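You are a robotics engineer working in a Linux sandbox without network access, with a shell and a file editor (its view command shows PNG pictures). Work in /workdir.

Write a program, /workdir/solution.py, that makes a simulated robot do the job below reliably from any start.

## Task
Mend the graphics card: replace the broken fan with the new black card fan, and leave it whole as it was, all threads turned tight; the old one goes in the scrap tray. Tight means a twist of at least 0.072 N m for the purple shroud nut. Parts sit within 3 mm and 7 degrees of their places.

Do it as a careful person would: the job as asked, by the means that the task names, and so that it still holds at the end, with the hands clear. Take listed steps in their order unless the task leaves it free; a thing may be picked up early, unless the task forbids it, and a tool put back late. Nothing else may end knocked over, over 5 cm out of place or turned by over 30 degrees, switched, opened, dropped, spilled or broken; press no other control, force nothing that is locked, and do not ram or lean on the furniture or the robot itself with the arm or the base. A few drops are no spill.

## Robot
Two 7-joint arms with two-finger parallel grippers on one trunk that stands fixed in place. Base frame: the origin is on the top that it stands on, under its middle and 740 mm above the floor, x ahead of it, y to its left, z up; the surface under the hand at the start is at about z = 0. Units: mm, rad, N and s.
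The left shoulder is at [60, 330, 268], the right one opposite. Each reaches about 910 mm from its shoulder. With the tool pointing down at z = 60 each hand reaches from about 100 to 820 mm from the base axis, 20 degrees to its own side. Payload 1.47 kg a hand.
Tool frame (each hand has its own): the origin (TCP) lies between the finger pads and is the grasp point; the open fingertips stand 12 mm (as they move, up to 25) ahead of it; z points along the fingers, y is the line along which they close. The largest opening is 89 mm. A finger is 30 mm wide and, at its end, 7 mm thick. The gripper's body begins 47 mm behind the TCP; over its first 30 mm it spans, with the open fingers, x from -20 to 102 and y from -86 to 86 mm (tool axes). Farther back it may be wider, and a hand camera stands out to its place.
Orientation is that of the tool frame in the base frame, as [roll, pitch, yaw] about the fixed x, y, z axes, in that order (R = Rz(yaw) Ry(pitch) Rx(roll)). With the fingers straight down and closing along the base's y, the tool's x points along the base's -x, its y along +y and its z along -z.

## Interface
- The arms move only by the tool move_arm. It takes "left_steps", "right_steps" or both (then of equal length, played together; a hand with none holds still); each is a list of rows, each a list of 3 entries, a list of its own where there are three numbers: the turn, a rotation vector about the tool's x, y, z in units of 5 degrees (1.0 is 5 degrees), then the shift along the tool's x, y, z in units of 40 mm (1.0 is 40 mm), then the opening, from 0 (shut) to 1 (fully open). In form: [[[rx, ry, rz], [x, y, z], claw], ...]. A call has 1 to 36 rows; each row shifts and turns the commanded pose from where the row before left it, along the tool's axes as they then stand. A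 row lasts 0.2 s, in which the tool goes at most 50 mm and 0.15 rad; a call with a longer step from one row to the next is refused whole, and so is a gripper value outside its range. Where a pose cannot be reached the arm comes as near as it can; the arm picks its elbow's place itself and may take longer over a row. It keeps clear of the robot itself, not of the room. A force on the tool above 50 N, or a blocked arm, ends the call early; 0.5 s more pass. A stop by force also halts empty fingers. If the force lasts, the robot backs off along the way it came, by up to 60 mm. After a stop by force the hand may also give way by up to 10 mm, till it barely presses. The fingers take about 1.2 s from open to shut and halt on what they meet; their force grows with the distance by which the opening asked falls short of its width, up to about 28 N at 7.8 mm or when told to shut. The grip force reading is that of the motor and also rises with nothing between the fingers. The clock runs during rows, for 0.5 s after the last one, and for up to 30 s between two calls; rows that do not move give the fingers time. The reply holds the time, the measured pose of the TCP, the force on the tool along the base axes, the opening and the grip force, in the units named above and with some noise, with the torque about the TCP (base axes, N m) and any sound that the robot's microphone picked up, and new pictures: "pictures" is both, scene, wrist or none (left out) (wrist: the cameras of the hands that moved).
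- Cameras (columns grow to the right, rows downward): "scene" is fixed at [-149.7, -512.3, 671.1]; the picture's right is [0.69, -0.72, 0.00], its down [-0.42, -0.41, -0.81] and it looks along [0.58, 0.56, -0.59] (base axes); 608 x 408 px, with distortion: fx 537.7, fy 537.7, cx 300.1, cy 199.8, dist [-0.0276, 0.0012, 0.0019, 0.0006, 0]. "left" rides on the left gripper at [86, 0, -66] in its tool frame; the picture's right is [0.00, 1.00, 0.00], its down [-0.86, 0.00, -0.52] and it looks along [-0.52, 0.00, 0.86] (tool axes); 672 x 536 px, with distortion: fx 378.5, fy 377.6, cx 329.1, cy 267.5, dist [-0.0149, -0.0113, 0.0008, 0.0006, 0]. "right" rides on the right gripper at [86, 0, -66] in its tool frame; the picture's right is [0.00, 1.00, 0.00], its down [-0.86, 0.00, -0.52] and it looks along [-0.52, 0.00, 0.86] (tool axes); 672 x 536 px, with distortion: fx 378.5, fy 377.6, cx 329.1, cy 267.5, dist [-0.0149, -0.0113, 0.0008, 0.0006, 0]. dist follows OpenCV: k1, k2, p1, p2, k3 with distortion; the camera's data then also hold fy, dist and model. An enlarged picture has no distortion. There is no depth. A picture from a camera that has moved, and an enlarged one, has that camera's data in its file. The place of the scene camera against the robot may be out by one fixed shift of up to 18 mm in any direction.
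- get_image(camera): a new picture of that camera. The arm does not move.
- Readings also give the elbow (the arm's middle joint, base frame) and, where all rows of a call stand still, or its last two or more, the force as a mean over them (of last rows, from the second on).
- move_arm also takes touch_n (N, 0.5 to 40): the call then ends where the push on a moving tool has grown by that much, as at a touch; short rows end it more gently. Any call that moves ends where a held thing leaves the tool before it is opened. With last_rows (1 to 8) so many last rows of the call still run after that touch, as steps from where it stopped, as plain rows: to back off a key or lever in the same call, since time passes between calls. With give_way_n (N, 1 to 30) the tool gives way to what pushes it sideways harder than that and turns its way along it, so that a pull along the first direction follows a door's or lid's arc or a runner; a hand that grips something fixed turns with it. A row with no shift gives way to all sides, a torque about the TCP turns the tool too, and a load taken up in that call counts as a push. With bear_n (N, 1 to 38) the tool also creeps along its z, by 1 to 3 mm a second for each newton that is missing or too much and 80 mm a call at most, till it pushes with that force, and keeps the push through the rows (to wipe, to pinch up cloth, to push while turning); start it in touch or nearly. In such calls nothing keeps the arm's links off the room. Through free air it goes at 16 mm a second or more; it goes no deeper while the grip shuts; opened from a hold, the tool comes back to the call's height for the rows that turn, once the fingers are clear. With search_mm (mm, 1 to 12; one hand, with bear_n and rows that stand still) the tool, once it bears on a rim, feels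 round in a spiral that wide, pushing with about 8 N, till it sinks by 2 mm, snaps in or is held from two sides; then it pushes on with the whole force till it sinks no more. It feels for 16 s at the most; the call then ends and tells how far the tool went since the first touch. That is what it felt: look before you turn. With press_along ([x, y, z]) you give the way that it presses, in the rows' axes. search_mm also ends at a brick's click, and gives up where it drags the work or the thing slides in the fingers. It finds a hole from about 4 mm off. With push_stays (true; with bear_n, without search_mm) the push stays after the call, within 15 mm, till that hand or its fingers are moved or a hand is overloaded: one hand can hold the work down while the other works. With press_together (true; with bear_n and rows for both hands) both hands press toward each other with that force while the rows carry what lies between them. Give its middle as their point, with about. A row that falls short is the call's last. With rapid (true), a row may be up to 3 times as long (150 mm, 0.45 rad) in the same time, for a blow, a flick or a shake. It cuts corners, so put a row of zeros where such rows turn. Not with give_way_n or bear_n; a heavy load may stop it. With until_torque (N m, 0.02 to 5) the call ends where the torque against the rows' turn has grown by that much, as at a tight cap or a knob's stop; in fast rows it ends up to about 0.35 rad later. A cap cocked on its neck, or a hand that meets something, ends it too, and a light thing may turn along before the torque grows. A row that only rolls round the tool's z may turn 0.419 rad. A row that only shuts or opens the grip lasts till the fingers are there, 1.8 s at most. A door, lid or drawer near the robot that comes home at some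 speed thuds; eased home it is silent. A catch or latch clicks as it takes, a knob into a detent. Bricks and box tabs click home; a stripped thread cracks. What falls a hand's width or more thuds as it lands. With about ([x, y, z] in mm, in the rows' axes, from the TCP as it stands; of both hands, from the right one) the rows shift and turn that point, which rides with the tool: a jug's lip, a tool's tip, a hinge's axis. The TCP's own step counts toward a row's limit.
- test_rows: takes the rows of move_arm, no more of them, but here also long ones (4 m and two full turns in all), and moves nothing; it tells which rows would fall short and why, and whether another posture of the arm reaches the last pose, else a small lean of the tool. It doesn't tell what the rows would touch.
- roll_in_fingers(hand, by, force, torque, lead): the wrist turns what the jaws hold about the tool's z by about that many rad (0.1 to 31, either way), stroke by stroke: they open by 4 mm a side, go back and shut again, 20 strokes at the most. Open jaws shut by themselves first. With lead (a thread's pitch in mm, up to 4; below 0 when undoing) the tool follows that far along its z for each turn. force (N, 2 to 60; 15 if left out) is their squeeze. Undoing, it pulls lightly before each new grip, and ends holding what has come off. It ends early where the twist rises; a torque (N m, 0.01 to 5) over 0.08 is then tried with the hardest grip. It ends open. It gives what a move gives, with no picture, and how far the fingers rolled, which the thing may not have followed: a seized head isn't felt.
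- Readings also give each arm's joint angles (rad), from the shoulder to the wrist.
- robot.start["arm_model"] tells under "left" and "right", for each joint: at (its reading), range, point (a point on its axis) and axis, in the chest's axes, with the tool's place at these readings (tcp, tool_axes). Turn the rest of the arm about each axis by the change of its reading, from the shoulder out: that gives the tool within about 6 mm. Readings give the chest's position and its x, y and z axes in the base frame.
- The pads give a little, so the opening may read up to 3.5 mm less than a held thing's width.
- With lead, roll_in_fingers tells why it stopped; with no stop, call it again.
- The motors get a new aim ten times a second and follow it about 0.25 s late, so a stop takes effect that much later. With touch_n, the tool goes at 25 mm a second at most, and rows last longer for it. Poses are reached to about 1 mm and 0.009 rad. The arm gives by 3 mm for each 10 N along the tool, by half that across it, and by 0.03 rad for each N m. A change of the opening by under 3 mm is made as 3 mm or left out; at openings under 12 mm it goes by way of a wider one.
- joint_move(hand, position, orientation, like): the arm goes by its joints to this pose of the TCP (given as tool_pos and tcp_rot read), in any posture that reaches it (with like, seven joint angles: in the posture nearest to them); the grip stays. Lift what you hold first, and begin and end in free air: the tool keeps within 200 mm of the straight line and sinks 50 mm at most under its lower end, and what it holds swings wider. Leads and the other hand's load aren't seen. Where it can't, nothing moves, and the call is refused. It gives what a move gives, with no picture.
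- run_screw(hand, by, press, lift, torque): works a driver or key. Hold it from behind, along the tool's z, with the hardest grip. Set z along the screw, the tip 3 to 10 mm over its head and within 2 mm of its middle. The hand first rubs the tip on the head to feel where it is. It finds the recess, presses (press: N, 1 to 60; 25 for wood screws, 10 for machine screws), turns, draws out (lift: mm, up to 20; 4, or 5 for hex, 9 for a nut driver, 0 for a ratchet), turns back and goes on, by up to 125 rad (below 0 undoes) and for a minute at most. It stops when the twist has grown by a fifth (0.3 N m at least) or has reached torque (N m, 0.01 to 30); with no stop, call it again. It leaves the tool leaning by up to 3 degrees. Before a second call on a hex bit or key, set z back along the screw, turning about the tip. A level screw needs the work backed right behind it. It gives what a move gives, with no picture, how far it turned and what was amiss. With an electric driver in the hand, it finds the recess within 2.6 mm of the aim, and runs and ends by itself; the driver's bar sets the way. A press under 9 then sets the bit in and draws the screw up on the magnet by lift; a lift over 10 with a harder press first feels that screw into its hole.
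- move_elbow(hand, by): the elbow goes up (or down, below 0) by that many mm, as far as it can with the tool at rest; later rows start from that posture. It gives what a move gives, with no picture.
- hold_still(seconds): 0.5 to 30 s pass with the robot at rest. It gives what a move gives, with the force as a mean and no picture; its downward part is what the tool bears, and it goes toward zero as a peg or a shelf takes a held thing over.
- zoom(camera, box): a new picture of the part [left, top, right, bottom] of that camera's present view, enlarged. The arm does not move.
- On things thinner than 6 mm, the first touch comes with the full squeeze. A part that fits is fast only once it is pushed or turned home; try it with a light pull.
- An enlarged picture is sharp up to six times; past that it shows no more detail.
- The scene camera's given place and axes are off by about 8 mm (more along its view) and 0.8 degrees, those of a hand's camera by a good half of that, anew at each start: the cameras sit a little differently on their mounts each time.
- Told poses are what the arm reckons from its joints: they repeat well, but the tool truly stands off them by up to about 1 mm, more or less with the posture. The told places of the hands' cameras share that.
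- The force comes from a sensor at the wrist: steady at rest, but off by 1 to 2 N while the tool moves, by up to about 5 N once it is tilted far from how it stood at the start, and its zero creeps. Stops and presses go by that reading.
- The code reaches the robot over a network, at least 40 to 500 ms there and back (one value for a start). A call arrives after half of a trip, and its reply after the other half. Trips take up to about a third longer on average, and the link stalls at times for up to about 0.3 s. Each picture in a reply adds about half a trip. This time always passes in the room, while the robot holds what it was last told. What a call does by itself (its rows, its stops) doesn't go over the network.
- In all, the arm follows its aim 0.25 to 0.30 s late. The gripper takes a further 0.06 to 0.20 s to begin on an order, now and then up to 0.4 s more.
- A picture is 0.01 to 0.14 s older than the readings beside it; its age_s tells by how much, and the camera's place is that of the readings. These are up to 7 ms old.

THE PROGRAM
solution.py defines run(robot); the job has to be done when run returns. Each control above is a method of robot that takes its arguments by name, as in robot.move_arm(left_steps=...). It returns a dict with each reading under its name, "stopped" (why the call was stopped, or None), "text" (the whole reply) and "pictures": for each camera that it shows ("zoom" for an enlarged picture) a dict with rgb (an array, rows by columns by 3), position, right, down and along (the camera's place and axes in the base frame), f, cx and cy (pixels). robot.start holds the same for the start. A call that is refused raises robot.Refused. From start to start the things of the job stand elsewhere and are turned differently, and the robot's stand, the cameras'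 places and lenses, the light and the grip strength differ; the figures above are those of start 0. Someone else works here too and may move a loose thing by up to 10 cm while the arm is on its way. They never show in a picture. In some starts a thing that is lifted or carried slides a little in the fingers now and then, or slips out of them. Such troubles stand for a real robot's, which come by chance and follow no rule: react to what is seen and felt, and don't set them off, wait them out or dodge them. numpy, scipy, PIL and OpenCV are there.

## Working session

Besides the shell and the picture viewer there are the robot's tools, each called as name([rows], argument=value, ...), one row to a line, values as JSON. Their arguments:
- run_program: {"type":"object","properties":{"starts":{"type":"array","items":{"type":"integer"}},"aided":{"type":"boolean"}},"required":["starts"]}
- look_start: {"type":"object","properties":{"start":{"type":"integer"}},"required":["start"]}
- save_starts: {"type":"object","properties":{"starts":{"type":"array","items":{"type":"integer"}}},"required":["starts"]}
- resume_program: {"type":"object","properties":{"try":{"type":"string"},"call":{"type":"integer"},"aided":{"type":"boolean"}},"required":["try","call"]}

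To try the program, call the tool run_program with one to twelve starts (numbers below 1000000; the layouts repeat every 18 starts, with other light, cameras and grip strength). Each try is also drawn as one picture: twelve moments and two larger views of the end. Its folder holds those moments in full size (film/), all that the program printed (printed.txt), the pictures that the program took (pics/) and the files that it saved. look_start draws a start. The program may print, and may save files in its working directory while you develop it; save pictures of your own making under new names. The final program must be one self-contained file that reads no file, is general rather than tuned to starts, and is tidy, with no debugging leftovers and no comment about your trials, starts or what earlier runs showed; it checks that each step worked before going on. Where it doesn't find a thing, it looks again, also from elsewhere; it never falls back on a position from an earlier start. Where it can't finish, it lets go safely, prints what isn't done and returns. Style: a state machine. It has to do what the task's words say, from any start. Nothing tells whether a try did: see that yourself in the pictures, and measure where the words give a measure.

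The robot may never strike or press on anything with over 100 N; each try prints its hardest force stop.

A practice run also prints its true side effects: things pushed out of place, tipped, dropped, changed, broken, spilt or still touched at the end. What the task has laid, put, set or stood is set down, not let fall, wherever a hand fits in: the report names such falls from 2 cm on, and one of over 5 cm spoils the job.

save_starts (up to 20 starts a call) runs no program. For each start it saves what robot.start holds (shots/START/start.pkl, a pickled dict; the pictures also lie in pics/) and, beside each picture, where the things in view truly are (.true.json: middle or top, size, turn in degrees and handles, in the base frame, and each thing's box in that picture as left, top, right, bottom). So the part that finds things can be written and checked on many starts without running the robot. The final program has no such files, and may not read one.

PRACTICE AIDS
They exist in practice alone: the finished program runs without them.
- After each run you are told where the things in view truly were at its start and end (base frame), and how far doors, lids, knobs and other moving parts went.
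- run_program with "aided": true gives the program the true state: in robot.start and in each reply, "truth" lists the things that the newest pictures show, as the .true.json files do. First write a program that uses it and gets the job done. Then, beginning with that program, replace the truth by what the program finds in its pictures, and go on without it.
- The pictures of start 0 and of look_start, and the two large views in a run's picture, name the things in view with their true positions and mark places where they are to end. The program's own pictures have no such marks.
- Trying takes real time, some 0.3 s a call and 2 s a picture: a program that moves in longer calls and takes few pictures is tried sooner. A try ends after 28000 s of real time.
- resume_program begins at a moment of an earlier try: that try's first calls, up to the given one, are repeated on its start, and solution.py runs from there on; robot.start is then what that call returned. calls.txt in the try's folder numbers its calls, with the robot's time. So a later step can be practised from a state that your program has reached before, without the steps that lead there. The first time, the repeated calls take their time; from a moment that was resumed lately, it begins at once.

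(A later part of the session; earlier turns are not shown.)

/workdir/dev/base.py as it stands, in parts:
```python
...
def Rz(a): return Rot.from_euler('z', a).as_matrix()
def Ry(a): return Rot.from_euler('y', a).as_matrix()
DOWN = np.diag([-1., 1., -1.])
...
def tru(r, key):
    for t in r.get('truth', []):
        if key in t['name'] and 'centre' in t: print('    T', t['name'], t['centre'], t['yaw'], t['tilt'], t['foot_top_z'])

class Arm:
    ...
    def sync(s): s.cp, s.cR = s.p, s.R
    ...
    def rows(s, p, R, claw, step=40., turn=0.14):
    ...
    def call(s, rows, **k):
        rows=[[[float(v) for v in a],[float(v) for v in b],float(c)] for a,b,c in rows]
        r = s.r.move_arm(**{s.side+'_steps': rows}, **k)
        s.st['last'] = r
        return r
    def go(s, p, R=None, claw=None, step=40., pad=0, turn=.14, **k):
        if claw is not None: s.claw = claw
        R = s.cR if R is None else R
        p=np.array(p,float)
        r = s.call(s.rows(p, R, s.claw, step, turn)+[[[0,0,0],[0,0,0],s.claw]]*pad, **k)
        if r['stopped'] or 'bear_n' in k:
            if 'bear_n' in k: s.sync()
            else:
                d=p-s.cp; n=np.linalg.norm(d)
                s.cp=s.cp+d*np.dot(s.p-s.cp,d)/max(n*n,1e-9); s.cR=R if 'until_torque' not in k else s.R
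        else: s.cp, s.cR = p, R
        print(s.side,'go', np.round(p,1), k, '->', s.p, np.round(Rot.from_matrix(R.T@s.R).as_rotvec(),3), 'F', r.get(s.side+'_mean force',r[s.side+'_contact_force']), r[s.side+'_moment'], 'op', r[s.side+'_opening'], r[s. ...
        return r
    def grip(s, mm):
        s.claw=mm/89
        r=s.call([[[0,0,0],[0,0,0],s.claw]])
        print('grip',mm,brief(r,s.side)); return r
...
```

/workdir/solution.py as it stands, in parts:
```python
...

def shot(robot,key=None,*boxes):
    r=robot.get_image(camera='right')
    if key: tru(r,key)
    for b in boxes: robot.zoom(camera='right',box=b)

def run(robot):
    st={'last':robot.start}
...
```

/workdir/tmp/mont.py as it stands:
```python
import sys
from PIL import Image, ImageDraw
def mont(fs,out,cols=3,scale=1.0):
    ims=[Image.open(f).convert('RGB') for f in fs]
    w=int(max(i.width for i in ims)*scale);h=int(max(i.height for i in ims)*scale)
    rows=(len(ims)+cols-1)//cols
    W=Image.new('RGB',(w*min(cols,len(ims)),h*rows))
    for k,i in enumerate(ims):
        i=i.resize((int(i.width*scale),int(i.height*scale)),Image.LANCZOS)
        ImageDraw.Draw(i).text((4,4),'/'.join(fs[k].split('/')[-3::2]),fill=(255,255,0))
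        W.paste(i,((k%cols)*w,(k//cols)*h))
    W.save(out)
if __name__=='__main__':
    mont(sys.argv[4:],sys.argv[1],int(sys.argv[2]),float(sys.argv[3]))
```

View /workdir/tmp/m.png

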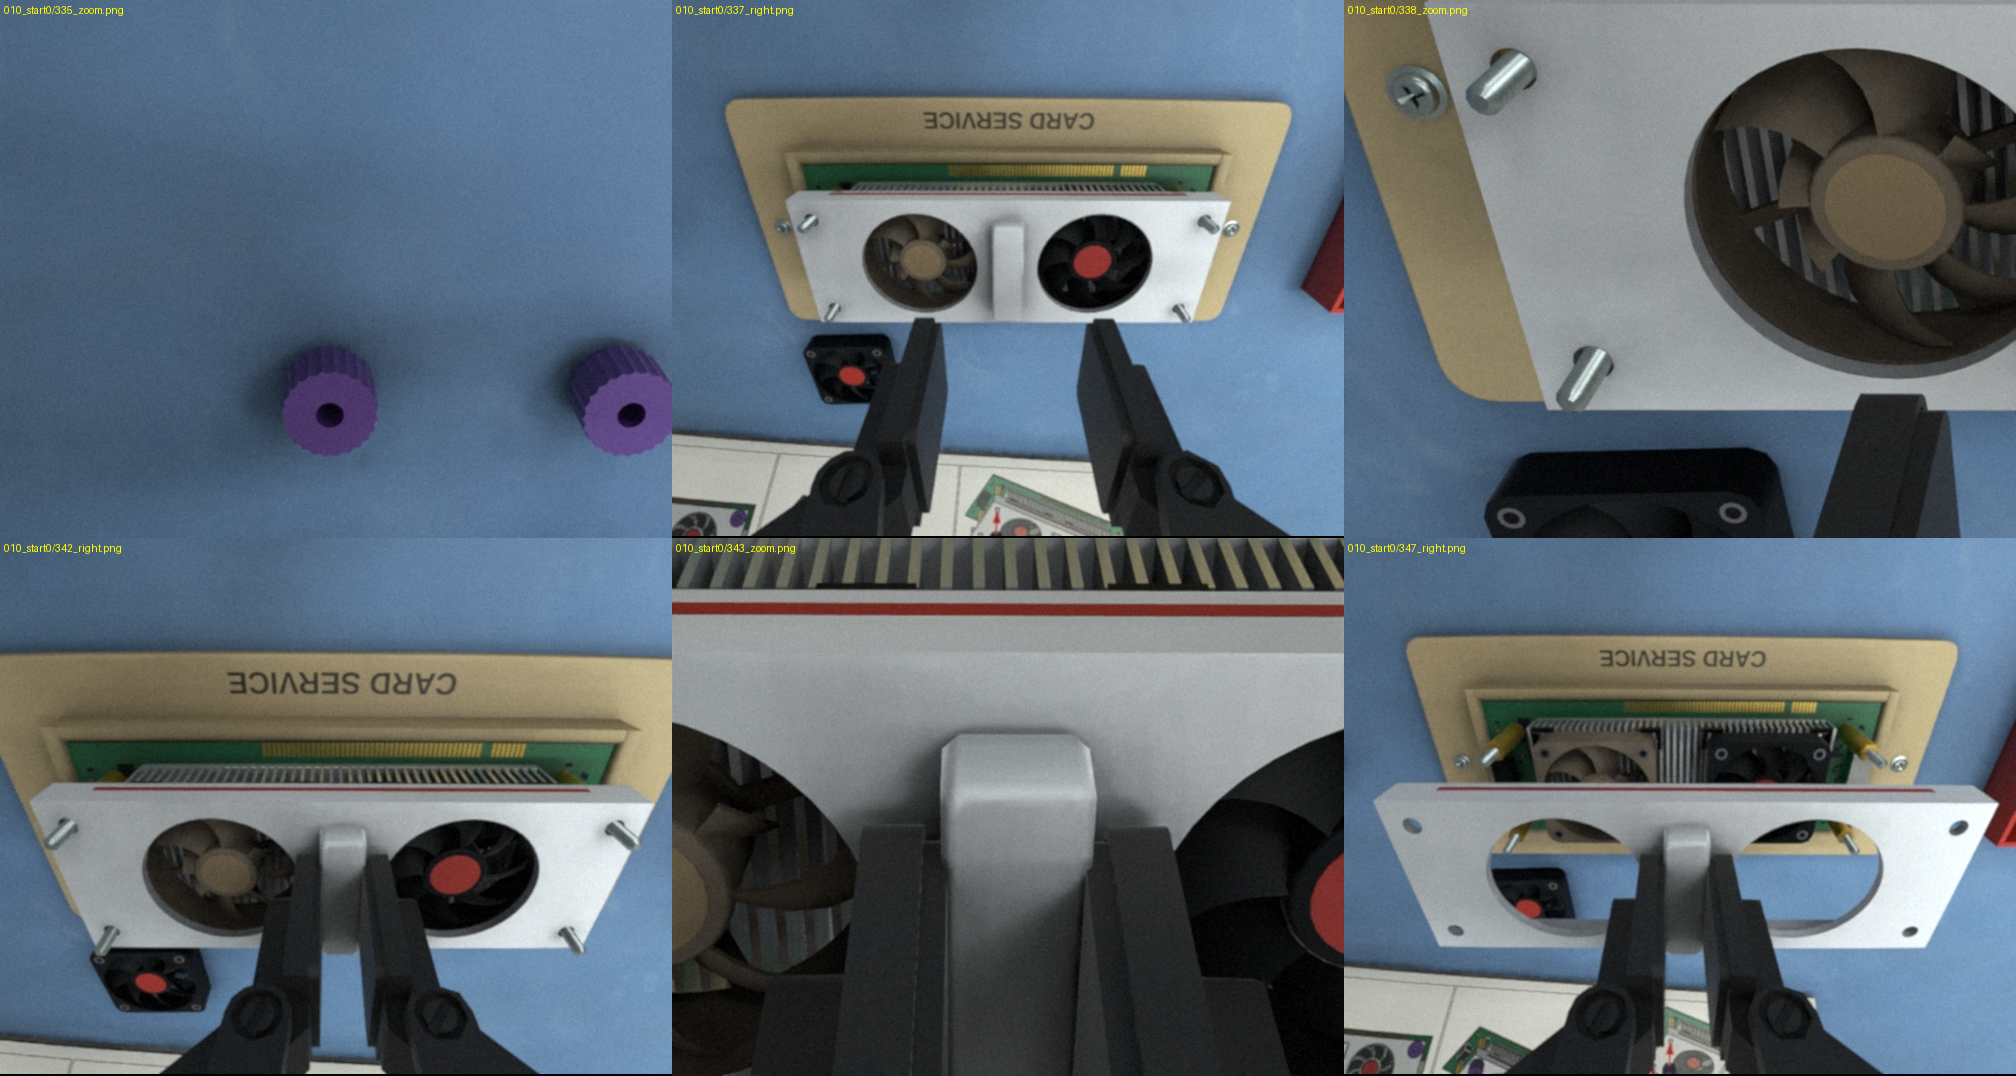

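View /workdir/runs/010_start0/film.png

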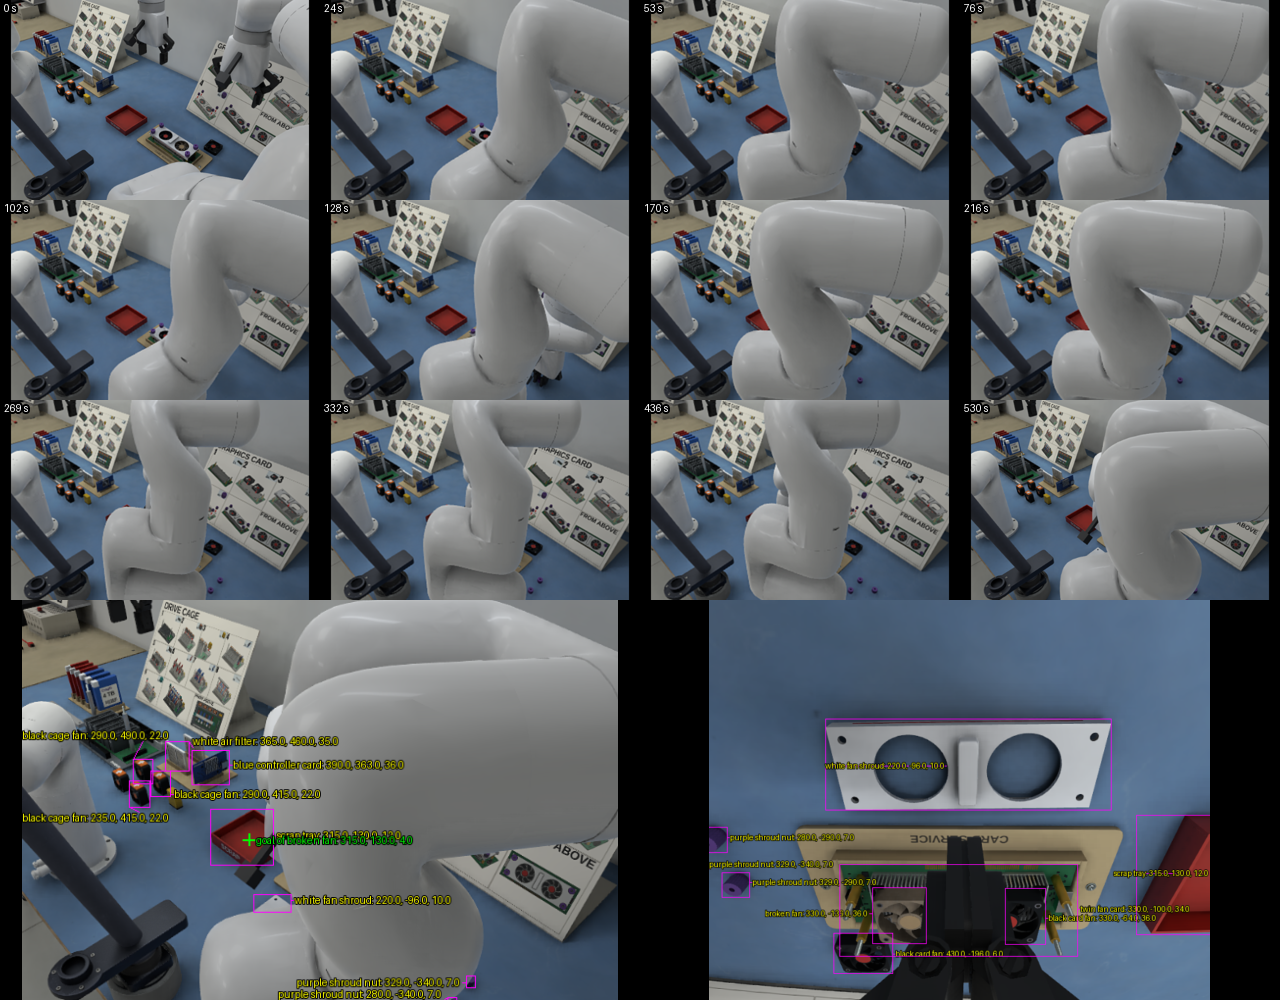

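```bash
cd /workdir; python3 - <<'E'
s=open('dev/base.py').read()
s=s.replace("        r = s.call(s.rows(p, R, s.claw, step, turn)+[[[0,0,0],[0,0,0],s.claw]]*pad, **k)",
"        rows=s.rows(p, R, s.claw, step, turn)+[[[0,0,0],[0,0,0],s.claw]]*pad\n        for i in range(0,len(rows),36):\n            r = s.call(rows[i:i+36], **k)\n            if r['stopped']: break")
s=s.replace("if r['stopped'] or 'bear_n' in k:\n            if 'bear_n' in k: s.sync()","if r['stopped'] or 'bear_n' in k:\n            if 'bear_n' in k or 'measured one' in r['stopped']: s.sync()")
s=s.replace("if key in t['name'] and","if t['name'].endswith(key) and")
s+='''
def shot(robot,key=None,*boxes):
    r=robot.get_image(camera='right')
    if key: tru(r,key)
    for b in boxes: robot.zoom(camera='right',box=b)
'''
open('dev/base.py','w').write(s)
E
cat dev/base.py > solution.py; cat >> solution.py <<'E'

def run(robot):
    st={'last':robot.start}
    A=Arm(robot,'right',st); L=Arm(robot,'left',st)
    A.go([330,-100,120],DOWN,claw=40/89,pad=2)
    A.go([330,-100,72],step=10,touch_n=5)
    A.grip(0)
    A.go([330,-100,90],step=1.5,touch_n=8)
    A.go([330,-100,96])
    A.go([225,-100,96],step=15)
    A.go([225,-100,50])
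    A.go([225,-100,30],step=1.5,touch_n=2)
    shot(robot,'shroud')
    A.grip(40)
    A.go([225,-100,120],pad=2)
    shot(robot,'shroud')
    A.go([330,-100,120],claw=1,pad=2)
    shot(robot,'fan',[90,160,340,360],[330,160,580,360])
    Y=Rz(-np.pi/2)@DOWN
    A.go([330,-136,120],Y,claw=66/89,pad=2)
    shot(robot,'fan',[220,200,440,380])
    A.go([330,-136,57],step=10,touch_n=5)
    A.grip(0)
    shot(robot,'broken fan')
    A.go([330,-136,70],step=1.5,touch_n=8)
    A.go([330,-136,90])
    shot(robot,'broken fan')
    A.go([315,130,90],step=15)
    A.go([315,130,40])
    A.go([315,130,15],step=1.5,touch_n=2)
    shot(robot,'broken fan')
    A.grip(64)
    A.go([315,130,120],pad=2)
    shot(robot,'broken fan')
    A.go([330,-136,110],Y,claw=1,pad=2)
    shot(robot,None,[220,200,440,380])
    A.go([330,-136,110],DOWN,claw=1,pad=2)
    shot(robot,None,[220,200,440,380])
    Rv=Ry(np.radians(31))@DOWN
    A.go(np.array([330,-136,200])-Rv@np.array([86,0,-66]),Rv,pad=2)
    shot(robot,None,[230,187,430,347])
    A.go([330,-136,150],DOWN,claw=1,pad=2)
E
```

```text
(no output)
```

resume_program(try="009_start0", call=286, aided=true)

```text
start 0: the program ran to its end; ended at 573 s after 42 calls; force stops 0; side effects: none; picture: runs/011_start0/film.png
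truly, at the start (base frame, mm): black card fan middle [330.0, -64.0, 36.0], turned -90.0 degrees; black card fan middle [430.0, -196.0, 6.0], turned 92.0 degrees; white fan shroud middle [330.0, -100.0, 45.0], turned -90.0 degrees; purple shroud nut middle [309.0, -24.0, 52.0], turned -90.0 degrees; purple shroud nut middle [351.0, -24.0, 52.0], turned -90.0 degrees; purple shroud nut middle [309.0, -176.0, 52.0], turned -90.0 degrees; purple shroud nut middle [351.0, -176.0, 52.0], turned -90.0 degrees; broken fan middle [330.0, -136.0, 36.0], turned -90.0 degrees; scrap tray top [315.0, 130.0, 4.0], turned -90.0 degrees; scrap tray middle [315.0, 130.0, 12.0], turned -90.0 degrees; twin fan card middle [330.0, -100.0, 34.0], turned -90.0 degrees; graphics card leaflet middle [610.0, -208.0, 133.0], turned -95.0 degrees; blue controller card middle [390.0, 363.0, 36.0], turned -90.0 degrees; yellow backup module middle [280.0, 345.0, 20.0], turned -90.0 degrees
truly, at the end (base frame, mm): black card fan middle [330.0, -64.0, 36.0], turned -90.0 degrees; black card fan middle [430.0, -196.0, 6.0], turned 92.0 degrees; white fan shroud middle [225.0, -100.0, 10.0], turned -90.0 degrees; purple shroud nut middle [280.0, -340.0, 7.0], turned 115.0 degrees; purple shroud nut middle [329.0, -340.0, 7.0], turned 119.0 degrees; purple shroud nut middle [280.0, -290.0, 7.0], turned 110.0 degrees; purple shroud nut middle [329.0, -290.0, 7.0], turned 120.0 degrees; broken fan middle [337.0, 115.0, 10.0], turned -90.0 degrees; scrap tray top [315.0, 130.0, 4.0], turned -90.0 degrees; twin fan card middle [330.0, -100.0, 34.0], turned -90.0 degrees; graphics card leaflet middle [610.0, -208.0, 133.0], turned -95.0 degrees; scrap tray middle [315.0, 130.0, 12.0], turned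 -90.0 degrees; white air filter middle [365.0, 460.0, 35.0], turned -90.0 degrees; blue controller card middle [390.0, 363.0, 36.0], turned -90.0 degrees; black cage fan middle [290.0, 415.0, 22.0], turned -90.0 degrees; black cage fan middle [235.0, 415.0, 22.0], turned -90.0 degrees
.14, -0.01, 0.57] | moment: [-0.02, -0.02, 0.0] | opening: 50.1 | gripper_force: 27.5 | joint angles: [0.646, -0.106, -0.028, 2.74, 0.003, 0.506, -0.955] | right joints allow a turn about the tool's z of: [4.014, -2.094]
    T broken fan [330.0, -136.0, 36.0] -90.0 0 [30.0, 42.0]
right go [ 330. -136.   70.] {'touch_n': 8} -> [ 330.1 -136.3   69.6] [-0.001  0.005 -0.   ] F [-0.3, -0.1, 0.0] [0.0, -0.04, 0.0] op 50.1 26.8 None t 549.6
right go [ 330. -136.   90.] {} -> [ 329.5 -136.5   89.7] [ 0.002  0.003 -0.   ] F [-0.4, -0.1, 0.1] [0.0, -0.04, 0.0] op 50.1 26.7 None t 550.5
    T broken fan [329.0, -136.0, 69.0] -90.0 0 [63.0, 75.0]
right go [315. 130.  90.] {} -> [315.5 130.8  89.7] [ 0.004 -0.    -0.   ] F [-0.1, -0.1, 0.3] [0.01, -0.01, 0.0] op 29.6 1.4 stopped in row 18 (right hand): the held thing left the tool; the commanded pose is now the measured one t 555.1
right go [315. 130.  40.] {} -> [314.7 130.6  40.4] [0. 0. 0.] F [0.1, 0.2, 1.7] [0.02, -0.04, 0.01] op 0.0 15.8 None t 556.2
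right go [315. 130.  15.] {'touch_n': 2} -> [314.6 130.1  40.4] [0. 0. 0.] F [-0.2, -0.2, 1.1] [0.02, -0.02, 0.01] op 0.0 16.4 stopped in row 2 (right hand): the force on the tool changed by as much as was asked; the commanded pose now lies on the row's line, as far along as the tool got t 557.3
    T broken fan [317.0, 115.0, 10.0] -90.0 0 [4.0, 16.0]
grip 64 clock: 559.5 | tool_pos: [315.0, 129.9, 40.1] | tcp_rot: [-3.138, 0.0, 1.571] | contact_force: [-0.1, 0.0, 0.3] | mean force: [-0.17, -0.08, 0.7] | moment: [0.0, 0.0, 0.0] | opening: 64.4 | gripper_force: 0.1 | joint angles: [0.888, 0.466, 0.183, 2.012, -0.127, 0.674, -0.419] | right joints allow a turn about the tool's z of: [4.189, -3.142]
right go [315. 130. 120.] {} -> [314.6 129.5 120.1] [0. 0. 0.] F [-0.46, -0.35, 0.67] [0.01, -0.01, 0.0] op 64.4 0.1 None t 561.0
    T broken fan [337.0, 115.0, 10.0] -90.0 0 [4.0, 16.0]
right go [ 330. -136.  110.] {} -> [ 329.9 -136.   110.1] [ 0.002 -0.    -0.   ] F [-0.3, -0.43, 0.4] [-0.03, -0.01, 0.0] op 88.8 0.1 None t 563.9
right go [ 330. -136.  110.] {} -> [ 329.7 -135.6  110.6] [ 0.002 -0.002 -0.001] F [-0.09, -0.13, 0.09] [0.02, -0.01, 0.0] op 88.8 0.0 None t 567.9
right go [ 369.7 -136.    99.1] {} -> [ 369.2 -135.2   99.1] [-0.     0.002 -0.004] F [-0.25, 0.09, 0.35] [-0.01, -0.05, 0.01] op 88.8 0.0 None t 570.4
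right go [ 330. -136.  150.] {} -> [ 329.7 -135.7  150.4] [ 0.002 -0.002 -0.001] F [-0.2, -0.16, 0.32] [-0.02, -0.02, -0.01] op 88.8 0.2 None t 572.9
```

```bash
cd /workdir; d=$(ls -d runs/*|tail -1); cat $d/printed.txt | cut -c1-220; ls $d/pics/*.png
```

```text
right go [ 330. -100.  120.] {} -> [330.6 -99.7 120.1] [-0.002 -0.     0.   ] F [-0.1, 0.43, 0.33] [0.0, -0.03, 0.0] op 40.0 0.1 None t 515.9
right go [ 330. -100.   72.] {'touch_n': 5} -> [330.5 -99.9  72.3] [-0.002  0.001 -0.   ] F [-0.2, 0.2, 0.3] [-0.04, -0.03, 0.0] op 40.0 0.0 None t 518.6
grip 0 clock: 520.3 | tool_pos: [330.6, -99.9, 72.3] | tcp_rot: [3.14, 0.0, 3.142] | contact_force: [-0.2, 0.1, 0.4] | mean force: [-0.28, 0.13, 0.39] | moment: [-0.03, -0.05, 0.01] | opening: 12.0 | gripper_force: 27.7 
right go [ 330. -100.   90.] {'touch_n': 8} -> [ 330.2 -100.    90.3] [-0.002  0.001 -0.   ] F [-0.1, -0.2, 0.0] [0.02, -0.02, -0.01] op 12.0 27.6 None t 524.2
right go [ 330. -100.   96.] {} -> [ 330.1 -100.2   95.3] [-0.002  0.    -0.   ] F [-0.1, 0.0, -0.2] [-0.01, -0.01, -0.01] op 12.0 28.3 None t 525.2
right go [ 225. -100.   96.] {} -> [ 225.  -100.6   95.3] [-0.002  0.    -0.   ] F [-0.1, -0.1, 0.1] [0.02, -0.02, 0.0] op 12.0 28.0 None t 527.3
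right go [ 225. -100.   50.] {} -> [ 225.1 -100.1   49.6] [-0.002  0.001 -0.   ] F [-0.1, 0.0, 0.0] [-0.01, -0.02, 0.0] op 12.0 27.9 None t 528.4
right go [ 225. -100.   30.] {'touch_n': 2} -> [ 225.1 -100.1   37.2] [-0.002  0.001 -0.   ] F [0.2, 0.1, 0.8] [-0.06, 0.02, 0.01] op 12.0 27.8 stopped in row 11 (right hand): the force on the tool changed by as much as 
    T white fan shroud [225.0, -100.0, 10.0] -90.0 0 [0.0, 20.0]
grip 40 clock: 532.8 | tool_pos: [225.1, -100.2, 37.1] | tcp_rot: [3.14, -0.001, 3.142] | contact_force: [0.0, 0.0, 0.3] | mean force: [-0.15, -0.02, 0.36] | moment: [0.0, 0.0, 0.01] | opening: 40.0 | gripper_force: 0.2 
right go [ 225. -100.  120.] {} -> [ 225.3 -100.2  120.6] [-0.002  0.001 -0.   ] F [-0.49, -0.22, 0.62] [-0.01, -0.03, -0.01] op 40.0 0.2 None t 534.5
    T white fan shroud [225.0, -100.0, 10.0] -90.0 0 [0.0, 20.0]
right go [ 330. -100.  120.] {} -> [ 330.3 -100.4  119.8] [-0.002  0.003 -0.002] F [0.51, -0.16, 0.31] [0.0, -0.03, 0.0] op 88.8 0.1 None t 536.5
    T black card fan [330.0, -64.0, 36.0] -90.0 0 [30.0, 42.0]
    T black card fan [430.0, -196.0, 6.0] 92.0 0 [0.0, 12.0]
    T broken fan [330.0, -136.0, 36.0] -90.0 0 [30.0, 42.0]
    T black cage fan [290.0, 415.0, 22.0] -90.0 0 [0.0, 44.0]
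    T black cage fan [235.0, 415.0, 22.0] -90.0 0 [0.0, 44.0]
    T black cage fan [290.0, 490.0, 22.0] -90.0 0 [0.0, 44.0]
right go [ 330. -136.  120.] {} -> [ 329.7 -136.7  120.4] [-0.001  0.005  0.002] F [-0.46, -0.14, 0.09] [0.01, -0.05, -0.01] op 66.0 0.1 None t 541.1
    T black card fan [330.0, -64.0, 36.0] -90.0 0 [30.0, 42.0]
    T black card fan [430.0, -196.0, 6.0] 92.0 0 [0.0, 12.0]
    T broken fan [330.0, -136.0, 36.0] -90.0 0 [30.0, 42.0]
    T black cage fan [290.0, 415.0, 22.0] -90.0 0 [0.0, 44.0]
    T black cage fan [235.0, 415.0, 22.0] -90.0 0 [0.0, 44.0]
right go [ 330. -136.   57.] {'touch_n': 5} -> [ 329.9 -136.6   56.6] [-0.001  0.005 -0.   ] F [-0.2, -0.1, 0.5] [0.01, -0.03, 0.0] op 66.0 0.1 None t 544.9
grip 0 clock: 546.8 | tool_pos: [329.9, -136.7, 56.7] | tcp_rot: [3.141, -0.005, 1.571] | contact_force: [-0.2, 0.0, 0.6] | mean force: [-0.14, -0.01, 0.57] | moment: [-0.02, -0.02, 0.0] | opening: 50.1 | gripper_force: 
    T broken fan [330.0, -136.0, 36.0] -90.0 0 [30.0, 42.0]
right go [ 330. -136.   70.] {'touch_n': 8} -> [ 330.1 -136.3   69.6] [-0.001  0.005 -0.   ] F [-0.3, -0.1, 0.0] [0.0, -0.04, 0.0] op 50.1 26.8 None t 549.6
right go [ 330. -136.   90.] {} -> [ 329.5 -136.5   89.7] [ 0.002  0.003 -0.   ] F [-0.4, -0.1, 0.1] [0.0, -0.04, 0.0] op 50.1 26.7 None t 550.5
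    T broken fan [329.0, -136.0, 69.0] -90.0 0 [63.0, 75.0]
right go [315. 130.  90.] {} -> [315.5 130.8  89.7] [ 0.004 -0.    -0.   ] F [-0.1, -0.1, 0.3] [0.01, -0.01, 0.0] op 29.6 1.4 stopped in row 18 (right hand): the held thing left the tool; the commanded pose is now the me
right go [315. 130.  40.] {} -> [314.7 130.6  40.4] [0. 0. 0.] F [0.1, 0.2, 1.7] [0.02, -0.04, 0.01] op 0.0 15.8 None t 556.2
right go [315. 130.  15.] {'touch_n': 2} -> [314.6 130.1  40.4] [0. 0. 0.] F [-0.2, -0.2, 1.1] [0.02, -0.02, 0.01] op 0.0 16.4 stopped in row 2 (right hand): the force on the tool changed by as much as was asked; the com
    T broken fan [317.0, 115.0, 10.0] -90.0 0 [4.0, 16.0]
grip 64 clock: 559.5 | tool_pos: [315.0, 129.9, 40.1] | tcp_rot: [-3.138, 0.0, 1.571] | contact_force: [-0.1, 0.0, 0.3] | mean force: [-0.17, -0.08, 0.7] | moment: [0.0, 0.0, 0.0] | opening: 64.4 | gripper_force: 0.1 | j
right go [315. 130. 120.] {} -> [314.6 129.5 120.1] [0. 0. 0.] F [-0.46, -0.35, 0.67] [0.01, -0.01, 0.0] op 64.4 0.1 None t 561.0
    T broken fan [337.0, 115.0, 10.0] -90.0 0 [4.0, 16.0]
right go [ 330. -136.  110.] {} -> [ 329.9 -136.   110.1] [ 0.002 -0.    -0.   ] F [-0.3, -0.43, 0.4] [-0.03, -0.01, 0.0] op 88.8 0.1 None t 563.9
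right go [ 330. -136.  110.] {} -> [ 329.7 -135.6  110.6] [ 0.002 -0.002 -0.001] F [-0.09, -0.13, 0.09] [0.02, -0.01, 0.0] op 88.8 0.0 None t 567.9
right go [ 369.7 -136.    99.1] {} -> [ 369.2 -135.2   99.1] [-0.     0.002 -0.004] F [-0.25, 0.09, 0.35] [-0.01, -0.05, 0.01] op 88.8 0.0 None t 570.4
right go [ 330. -136.  150.] {} -> [ 329.7 -135.7  150.4] [ 0.002 -0.002 -0.001] F [-0.2, -0.16, 0.32] [-0.02, -0.02, -0.01] op 88.8 0.2 None t 572.9
runs/011_start0/pics/334_right.png
runs/011_start0/pics/343_right.png
runs/011_start0/pics/346_right.png
runs/011_start0/pics/348_right.png
runs/011_start0/pics/349_zoom.png
runs/011_start0/pics/350_zoom.png
runs/011_start0/pics/353_right.png
runs/011_start0/pics/354_zoom.png
runs/011_start0/pics/357_right.png
runs/011_start0/pics/360_right.png
runs/011_start0/pics/364_right.png
runs/011_start0/pics/367_right.png
runs/011_start0/pics/369_right.png
runs/011_start0/pics/370_zoom.png
runs/011_start0/pics/372_right.png
runs/011_start0/pics/373_zoom.png
runs/011_start0/pics/376_right.png
runs/011_start0/pics/377_zoom.png
```

```bash
cd /workdir; d=runs/011_start0/pics; python3 tmp/mont.py tmp/m.png 3 1 $d/348_right.png $d/349_zoom.png $d/350_zoom.png $d/354_zoom.png $d/357_right.png $d/360_right.png;  python3 tmp/mont.py tmp/m2.png 3 1 $d/369_right.png $d/370_zoom.png $d/373_zoom.png $d/376_right.png $d/377_zoom.png $d/367_right.png
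```

```text
(no output)
```

View /workdir/tmp/m.png

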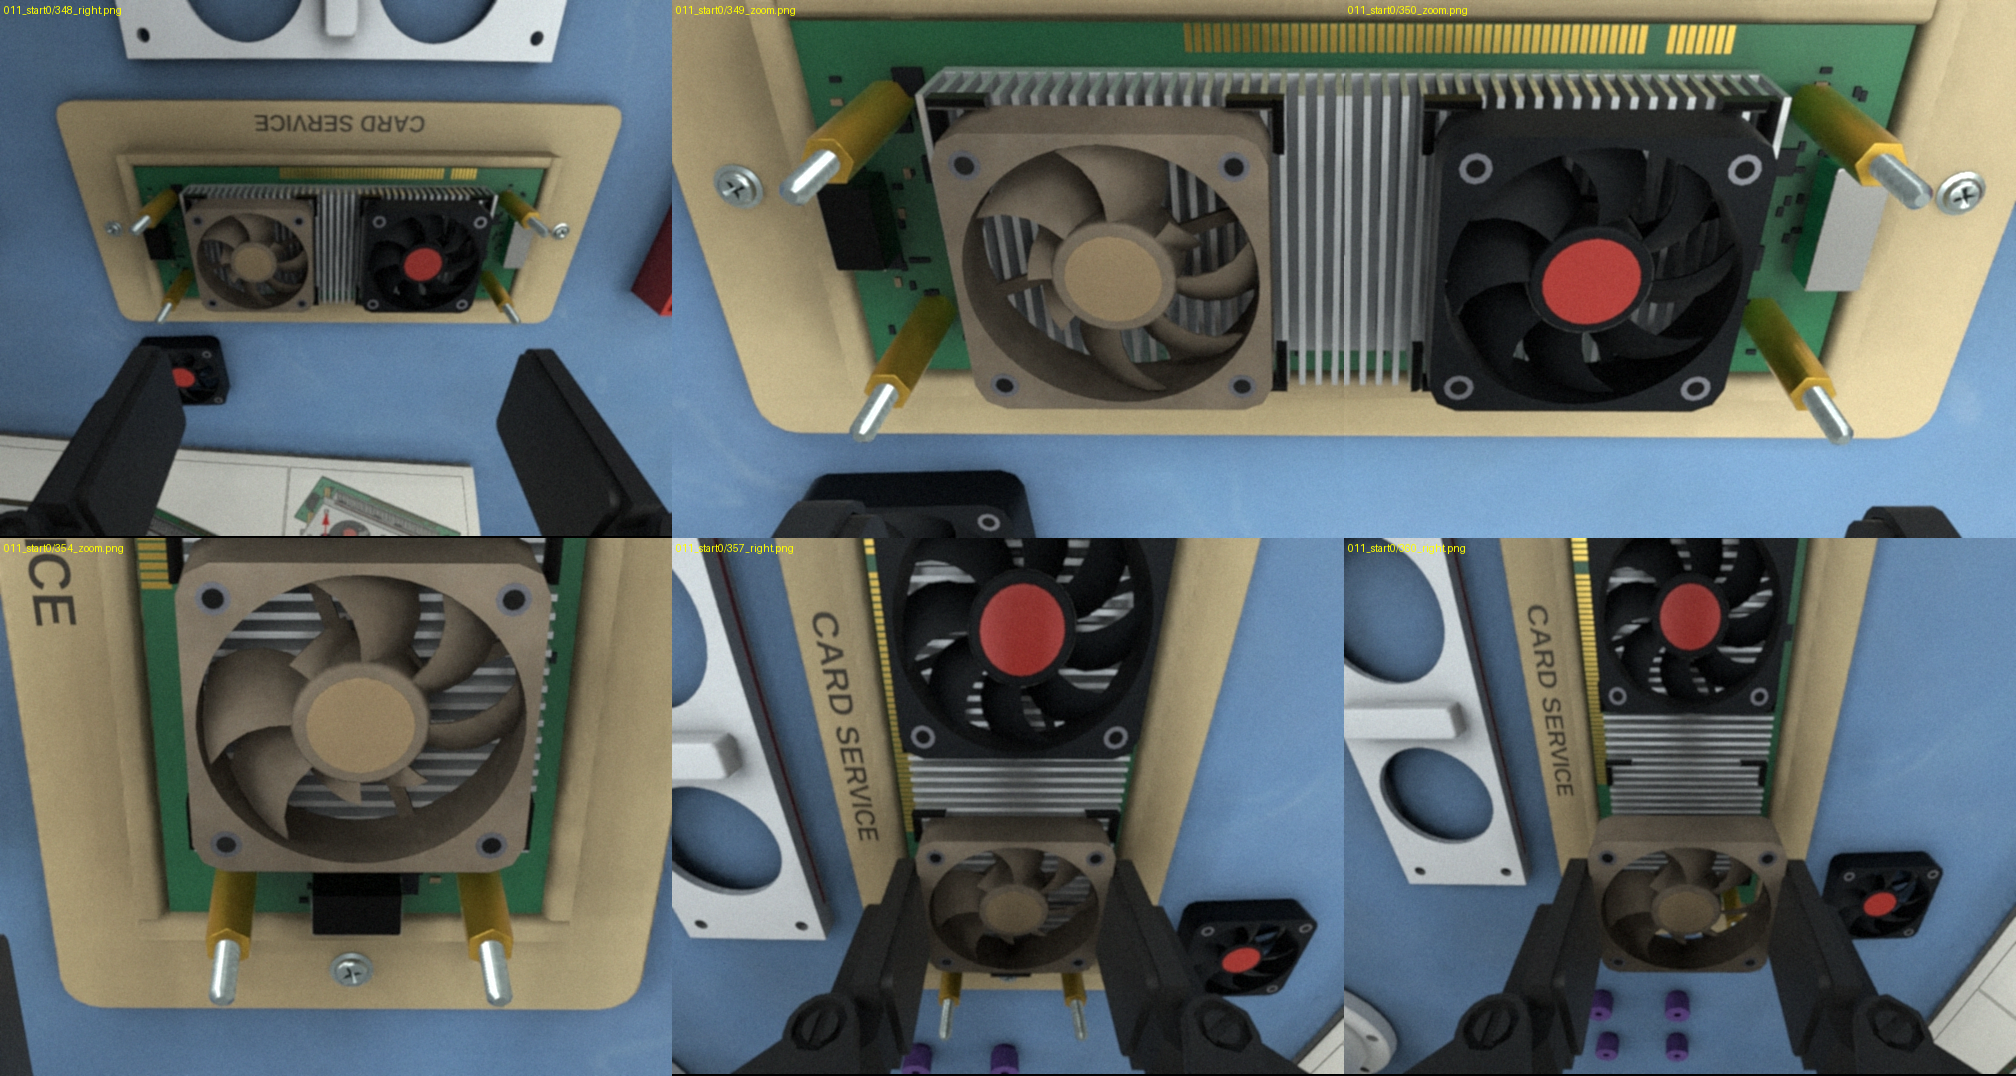

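View /workdir/tmp/m2.png

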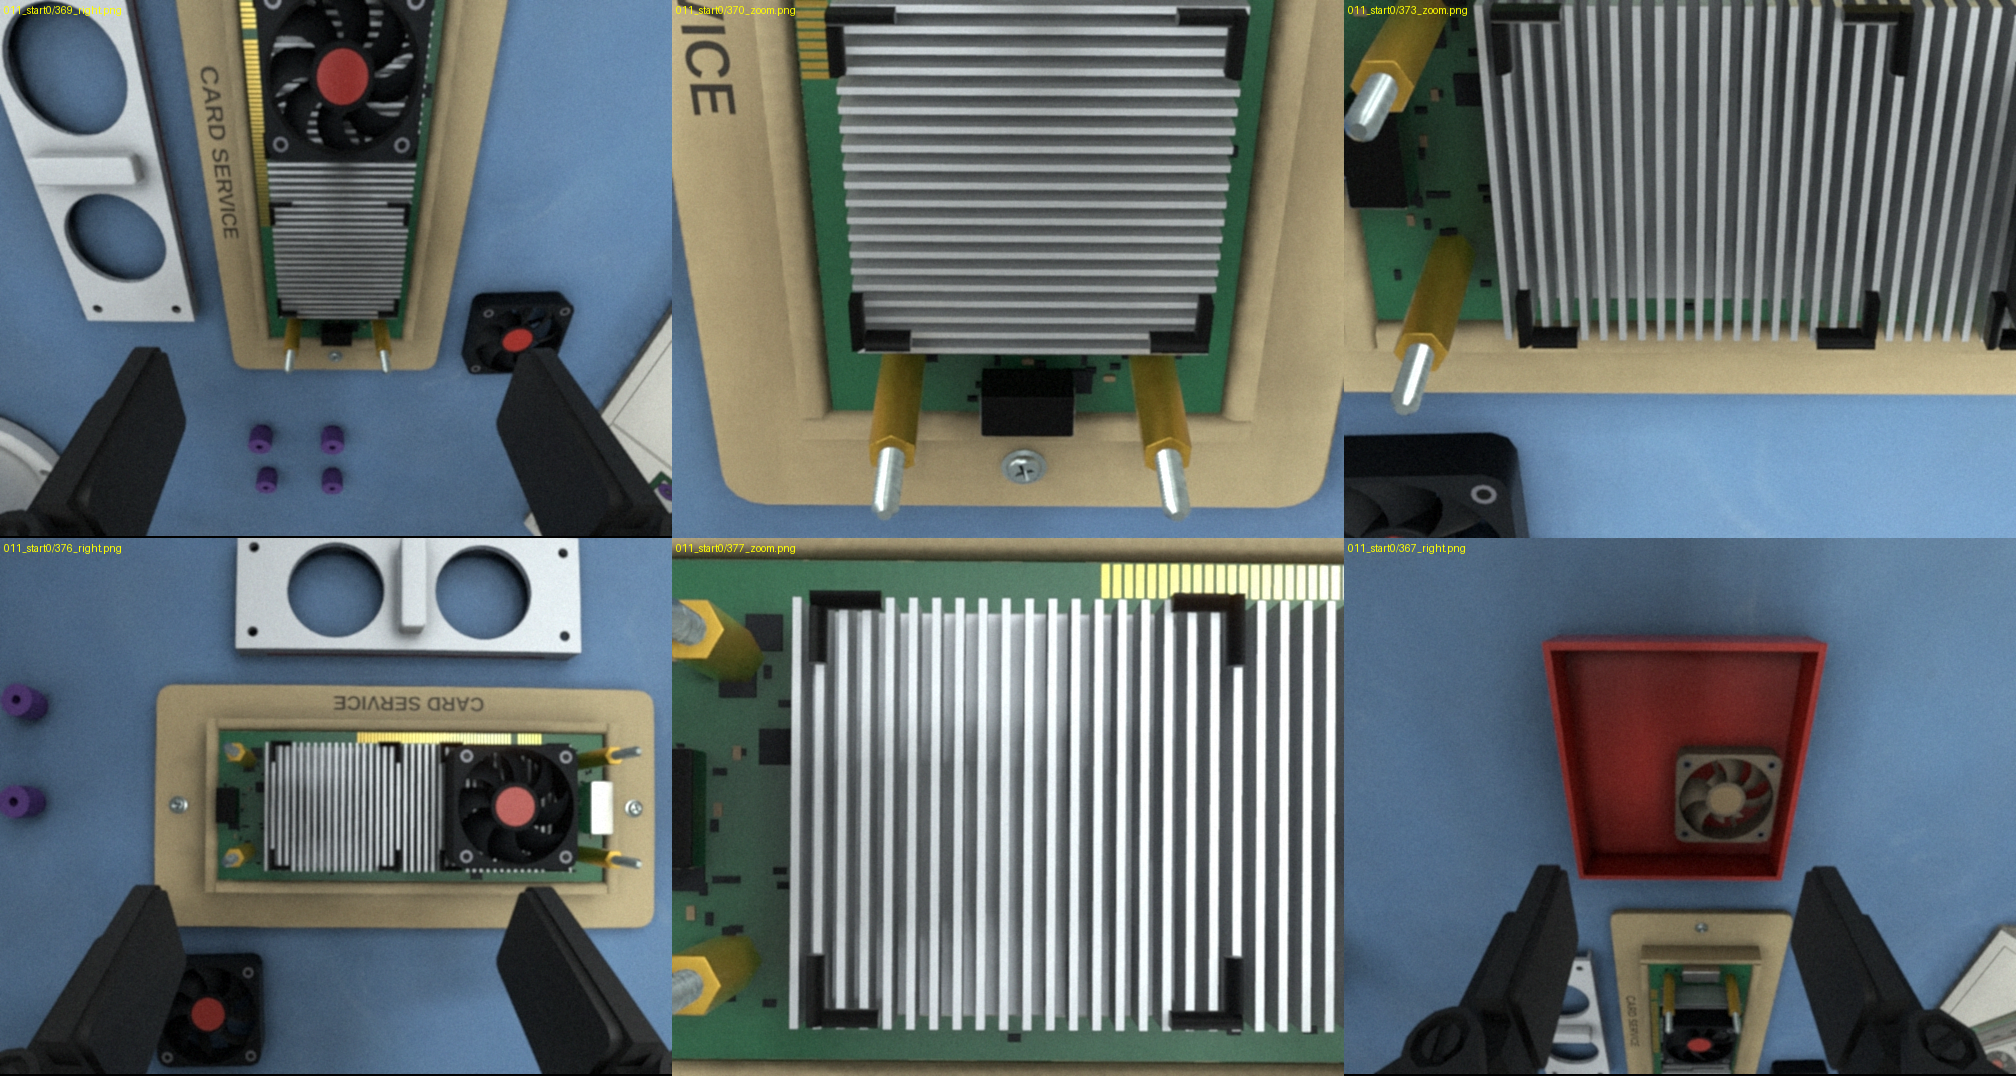

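```bash
cd /workdir; cat dev/base.py > solution.py; cat >> solution.py <<'E'

def run(robot):
    st={'last':robot.start}
    A=Arm(robot,'right',st); L=Arm(robot,'left',st)
    data=[]
    things={}
    def pic(tag,arm=A):
        r=robot.get_image(camera=arm.side)
        for t in r.get('truth',[]):
            if 'centre' in t: things[(t['name'],t['centre'][2]<10)]=t
        data.append((tag,arm.p,arm.R,r['pictures'][arm.side],r.get('truth')))
        return r
    def zoomat(tag,P,half):
        c=data_last[0]
        d=np.array(P)-c['position']; z=d@c['along']
        u=c['cx']+c['f']*(d@c['right'])/z; v=c['cy']+c['f']*(d@c['down'])/z
        b=[int(u-half*1.25),int(v-half),int(u+half*1.25),int(v+half)]
        if b[0]<0 or b[1]<0 or b[2]>672 or b[3]>536: return
        r=robot.zoom(camera='right',box=b)
        data.append((tag,A.p,A.R,r['pictures']['zoom'],P))
    L.go(L.p+[0,0,40]); L.go([300,420,380],DOWN)
    A.go(A.p+[0,0,40])
    Rv=Ry(np.radians(31))@DOWN
    for c in ([250,-50,450],[250,-250,450]):
        A.go(np.array(c)-Rv@np.array([86,0,-66]),Rv,pad=2); pic('survey')
    C=np.array(things[('twin fan card',False)]['centre'],float)
    A.go([290,-150,330],DOWN)
    fan=things.get(('black card fan',True))
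    print('card',C,'fan',fan)
    if fan:
        F=np.array(fan['centre'],float)
        for arm in (A,L):
            for k in range(4):
                yaw=(np.radians(fan['yaw'])+k*np.pi/2+np.pi)%(2*np.pi)-np.pi
                R=Rz(yaw)@DOWN
                rows=[[list(Rot.from_matrix(arm.cR.T@R).as_rotvec()/np.radians(5)),[0,0,0],1],[[0,0,0],list(R.T@(np.array([F[0],F[1],200])-arm.cp)/40),1],[[0,0,0],[0,0,(200-26)/40],1]]
                rows=[[[float(v) for v in a],[float(v) for v in b],c] for a,b,c in rows]
                print(arm.side,round(np.degrees(yaw)),robot.test_rows(**{arm.side+'_steps':rows})['text'])
    A.go([C[0],C[1],200],DOWN)
    for dx,dy,z,yaw,tilt in ((0,0,150,0,0),(0,0,110,0,0),(0,0,150,.6,0),(0,0,150,-.8,0),(0,0,150,-1.57,0),(0,0,150,-2.3,0),(40,0,130,0,31)):
        A.go([C[0]+dx,C[1]+dy,z],Rz(yaw)@Ry(np.radians(tilt))@DOWN,pad=2)
        data_last=[pic('cal')['pictures']['right']]
        if z==150 and yaw in (0,-1.57) or yaw==-2.3:
          for a in (-21,21):
            for b in (-76,76): zoomat('nut',[C[0]+a,C[1]+b,58],45)
    A.go([C[0],C[1],200],DOWN)
    pickle.dump((C,things,data),open('data.pkl','wb'))
E
```

```text
(no output)
```

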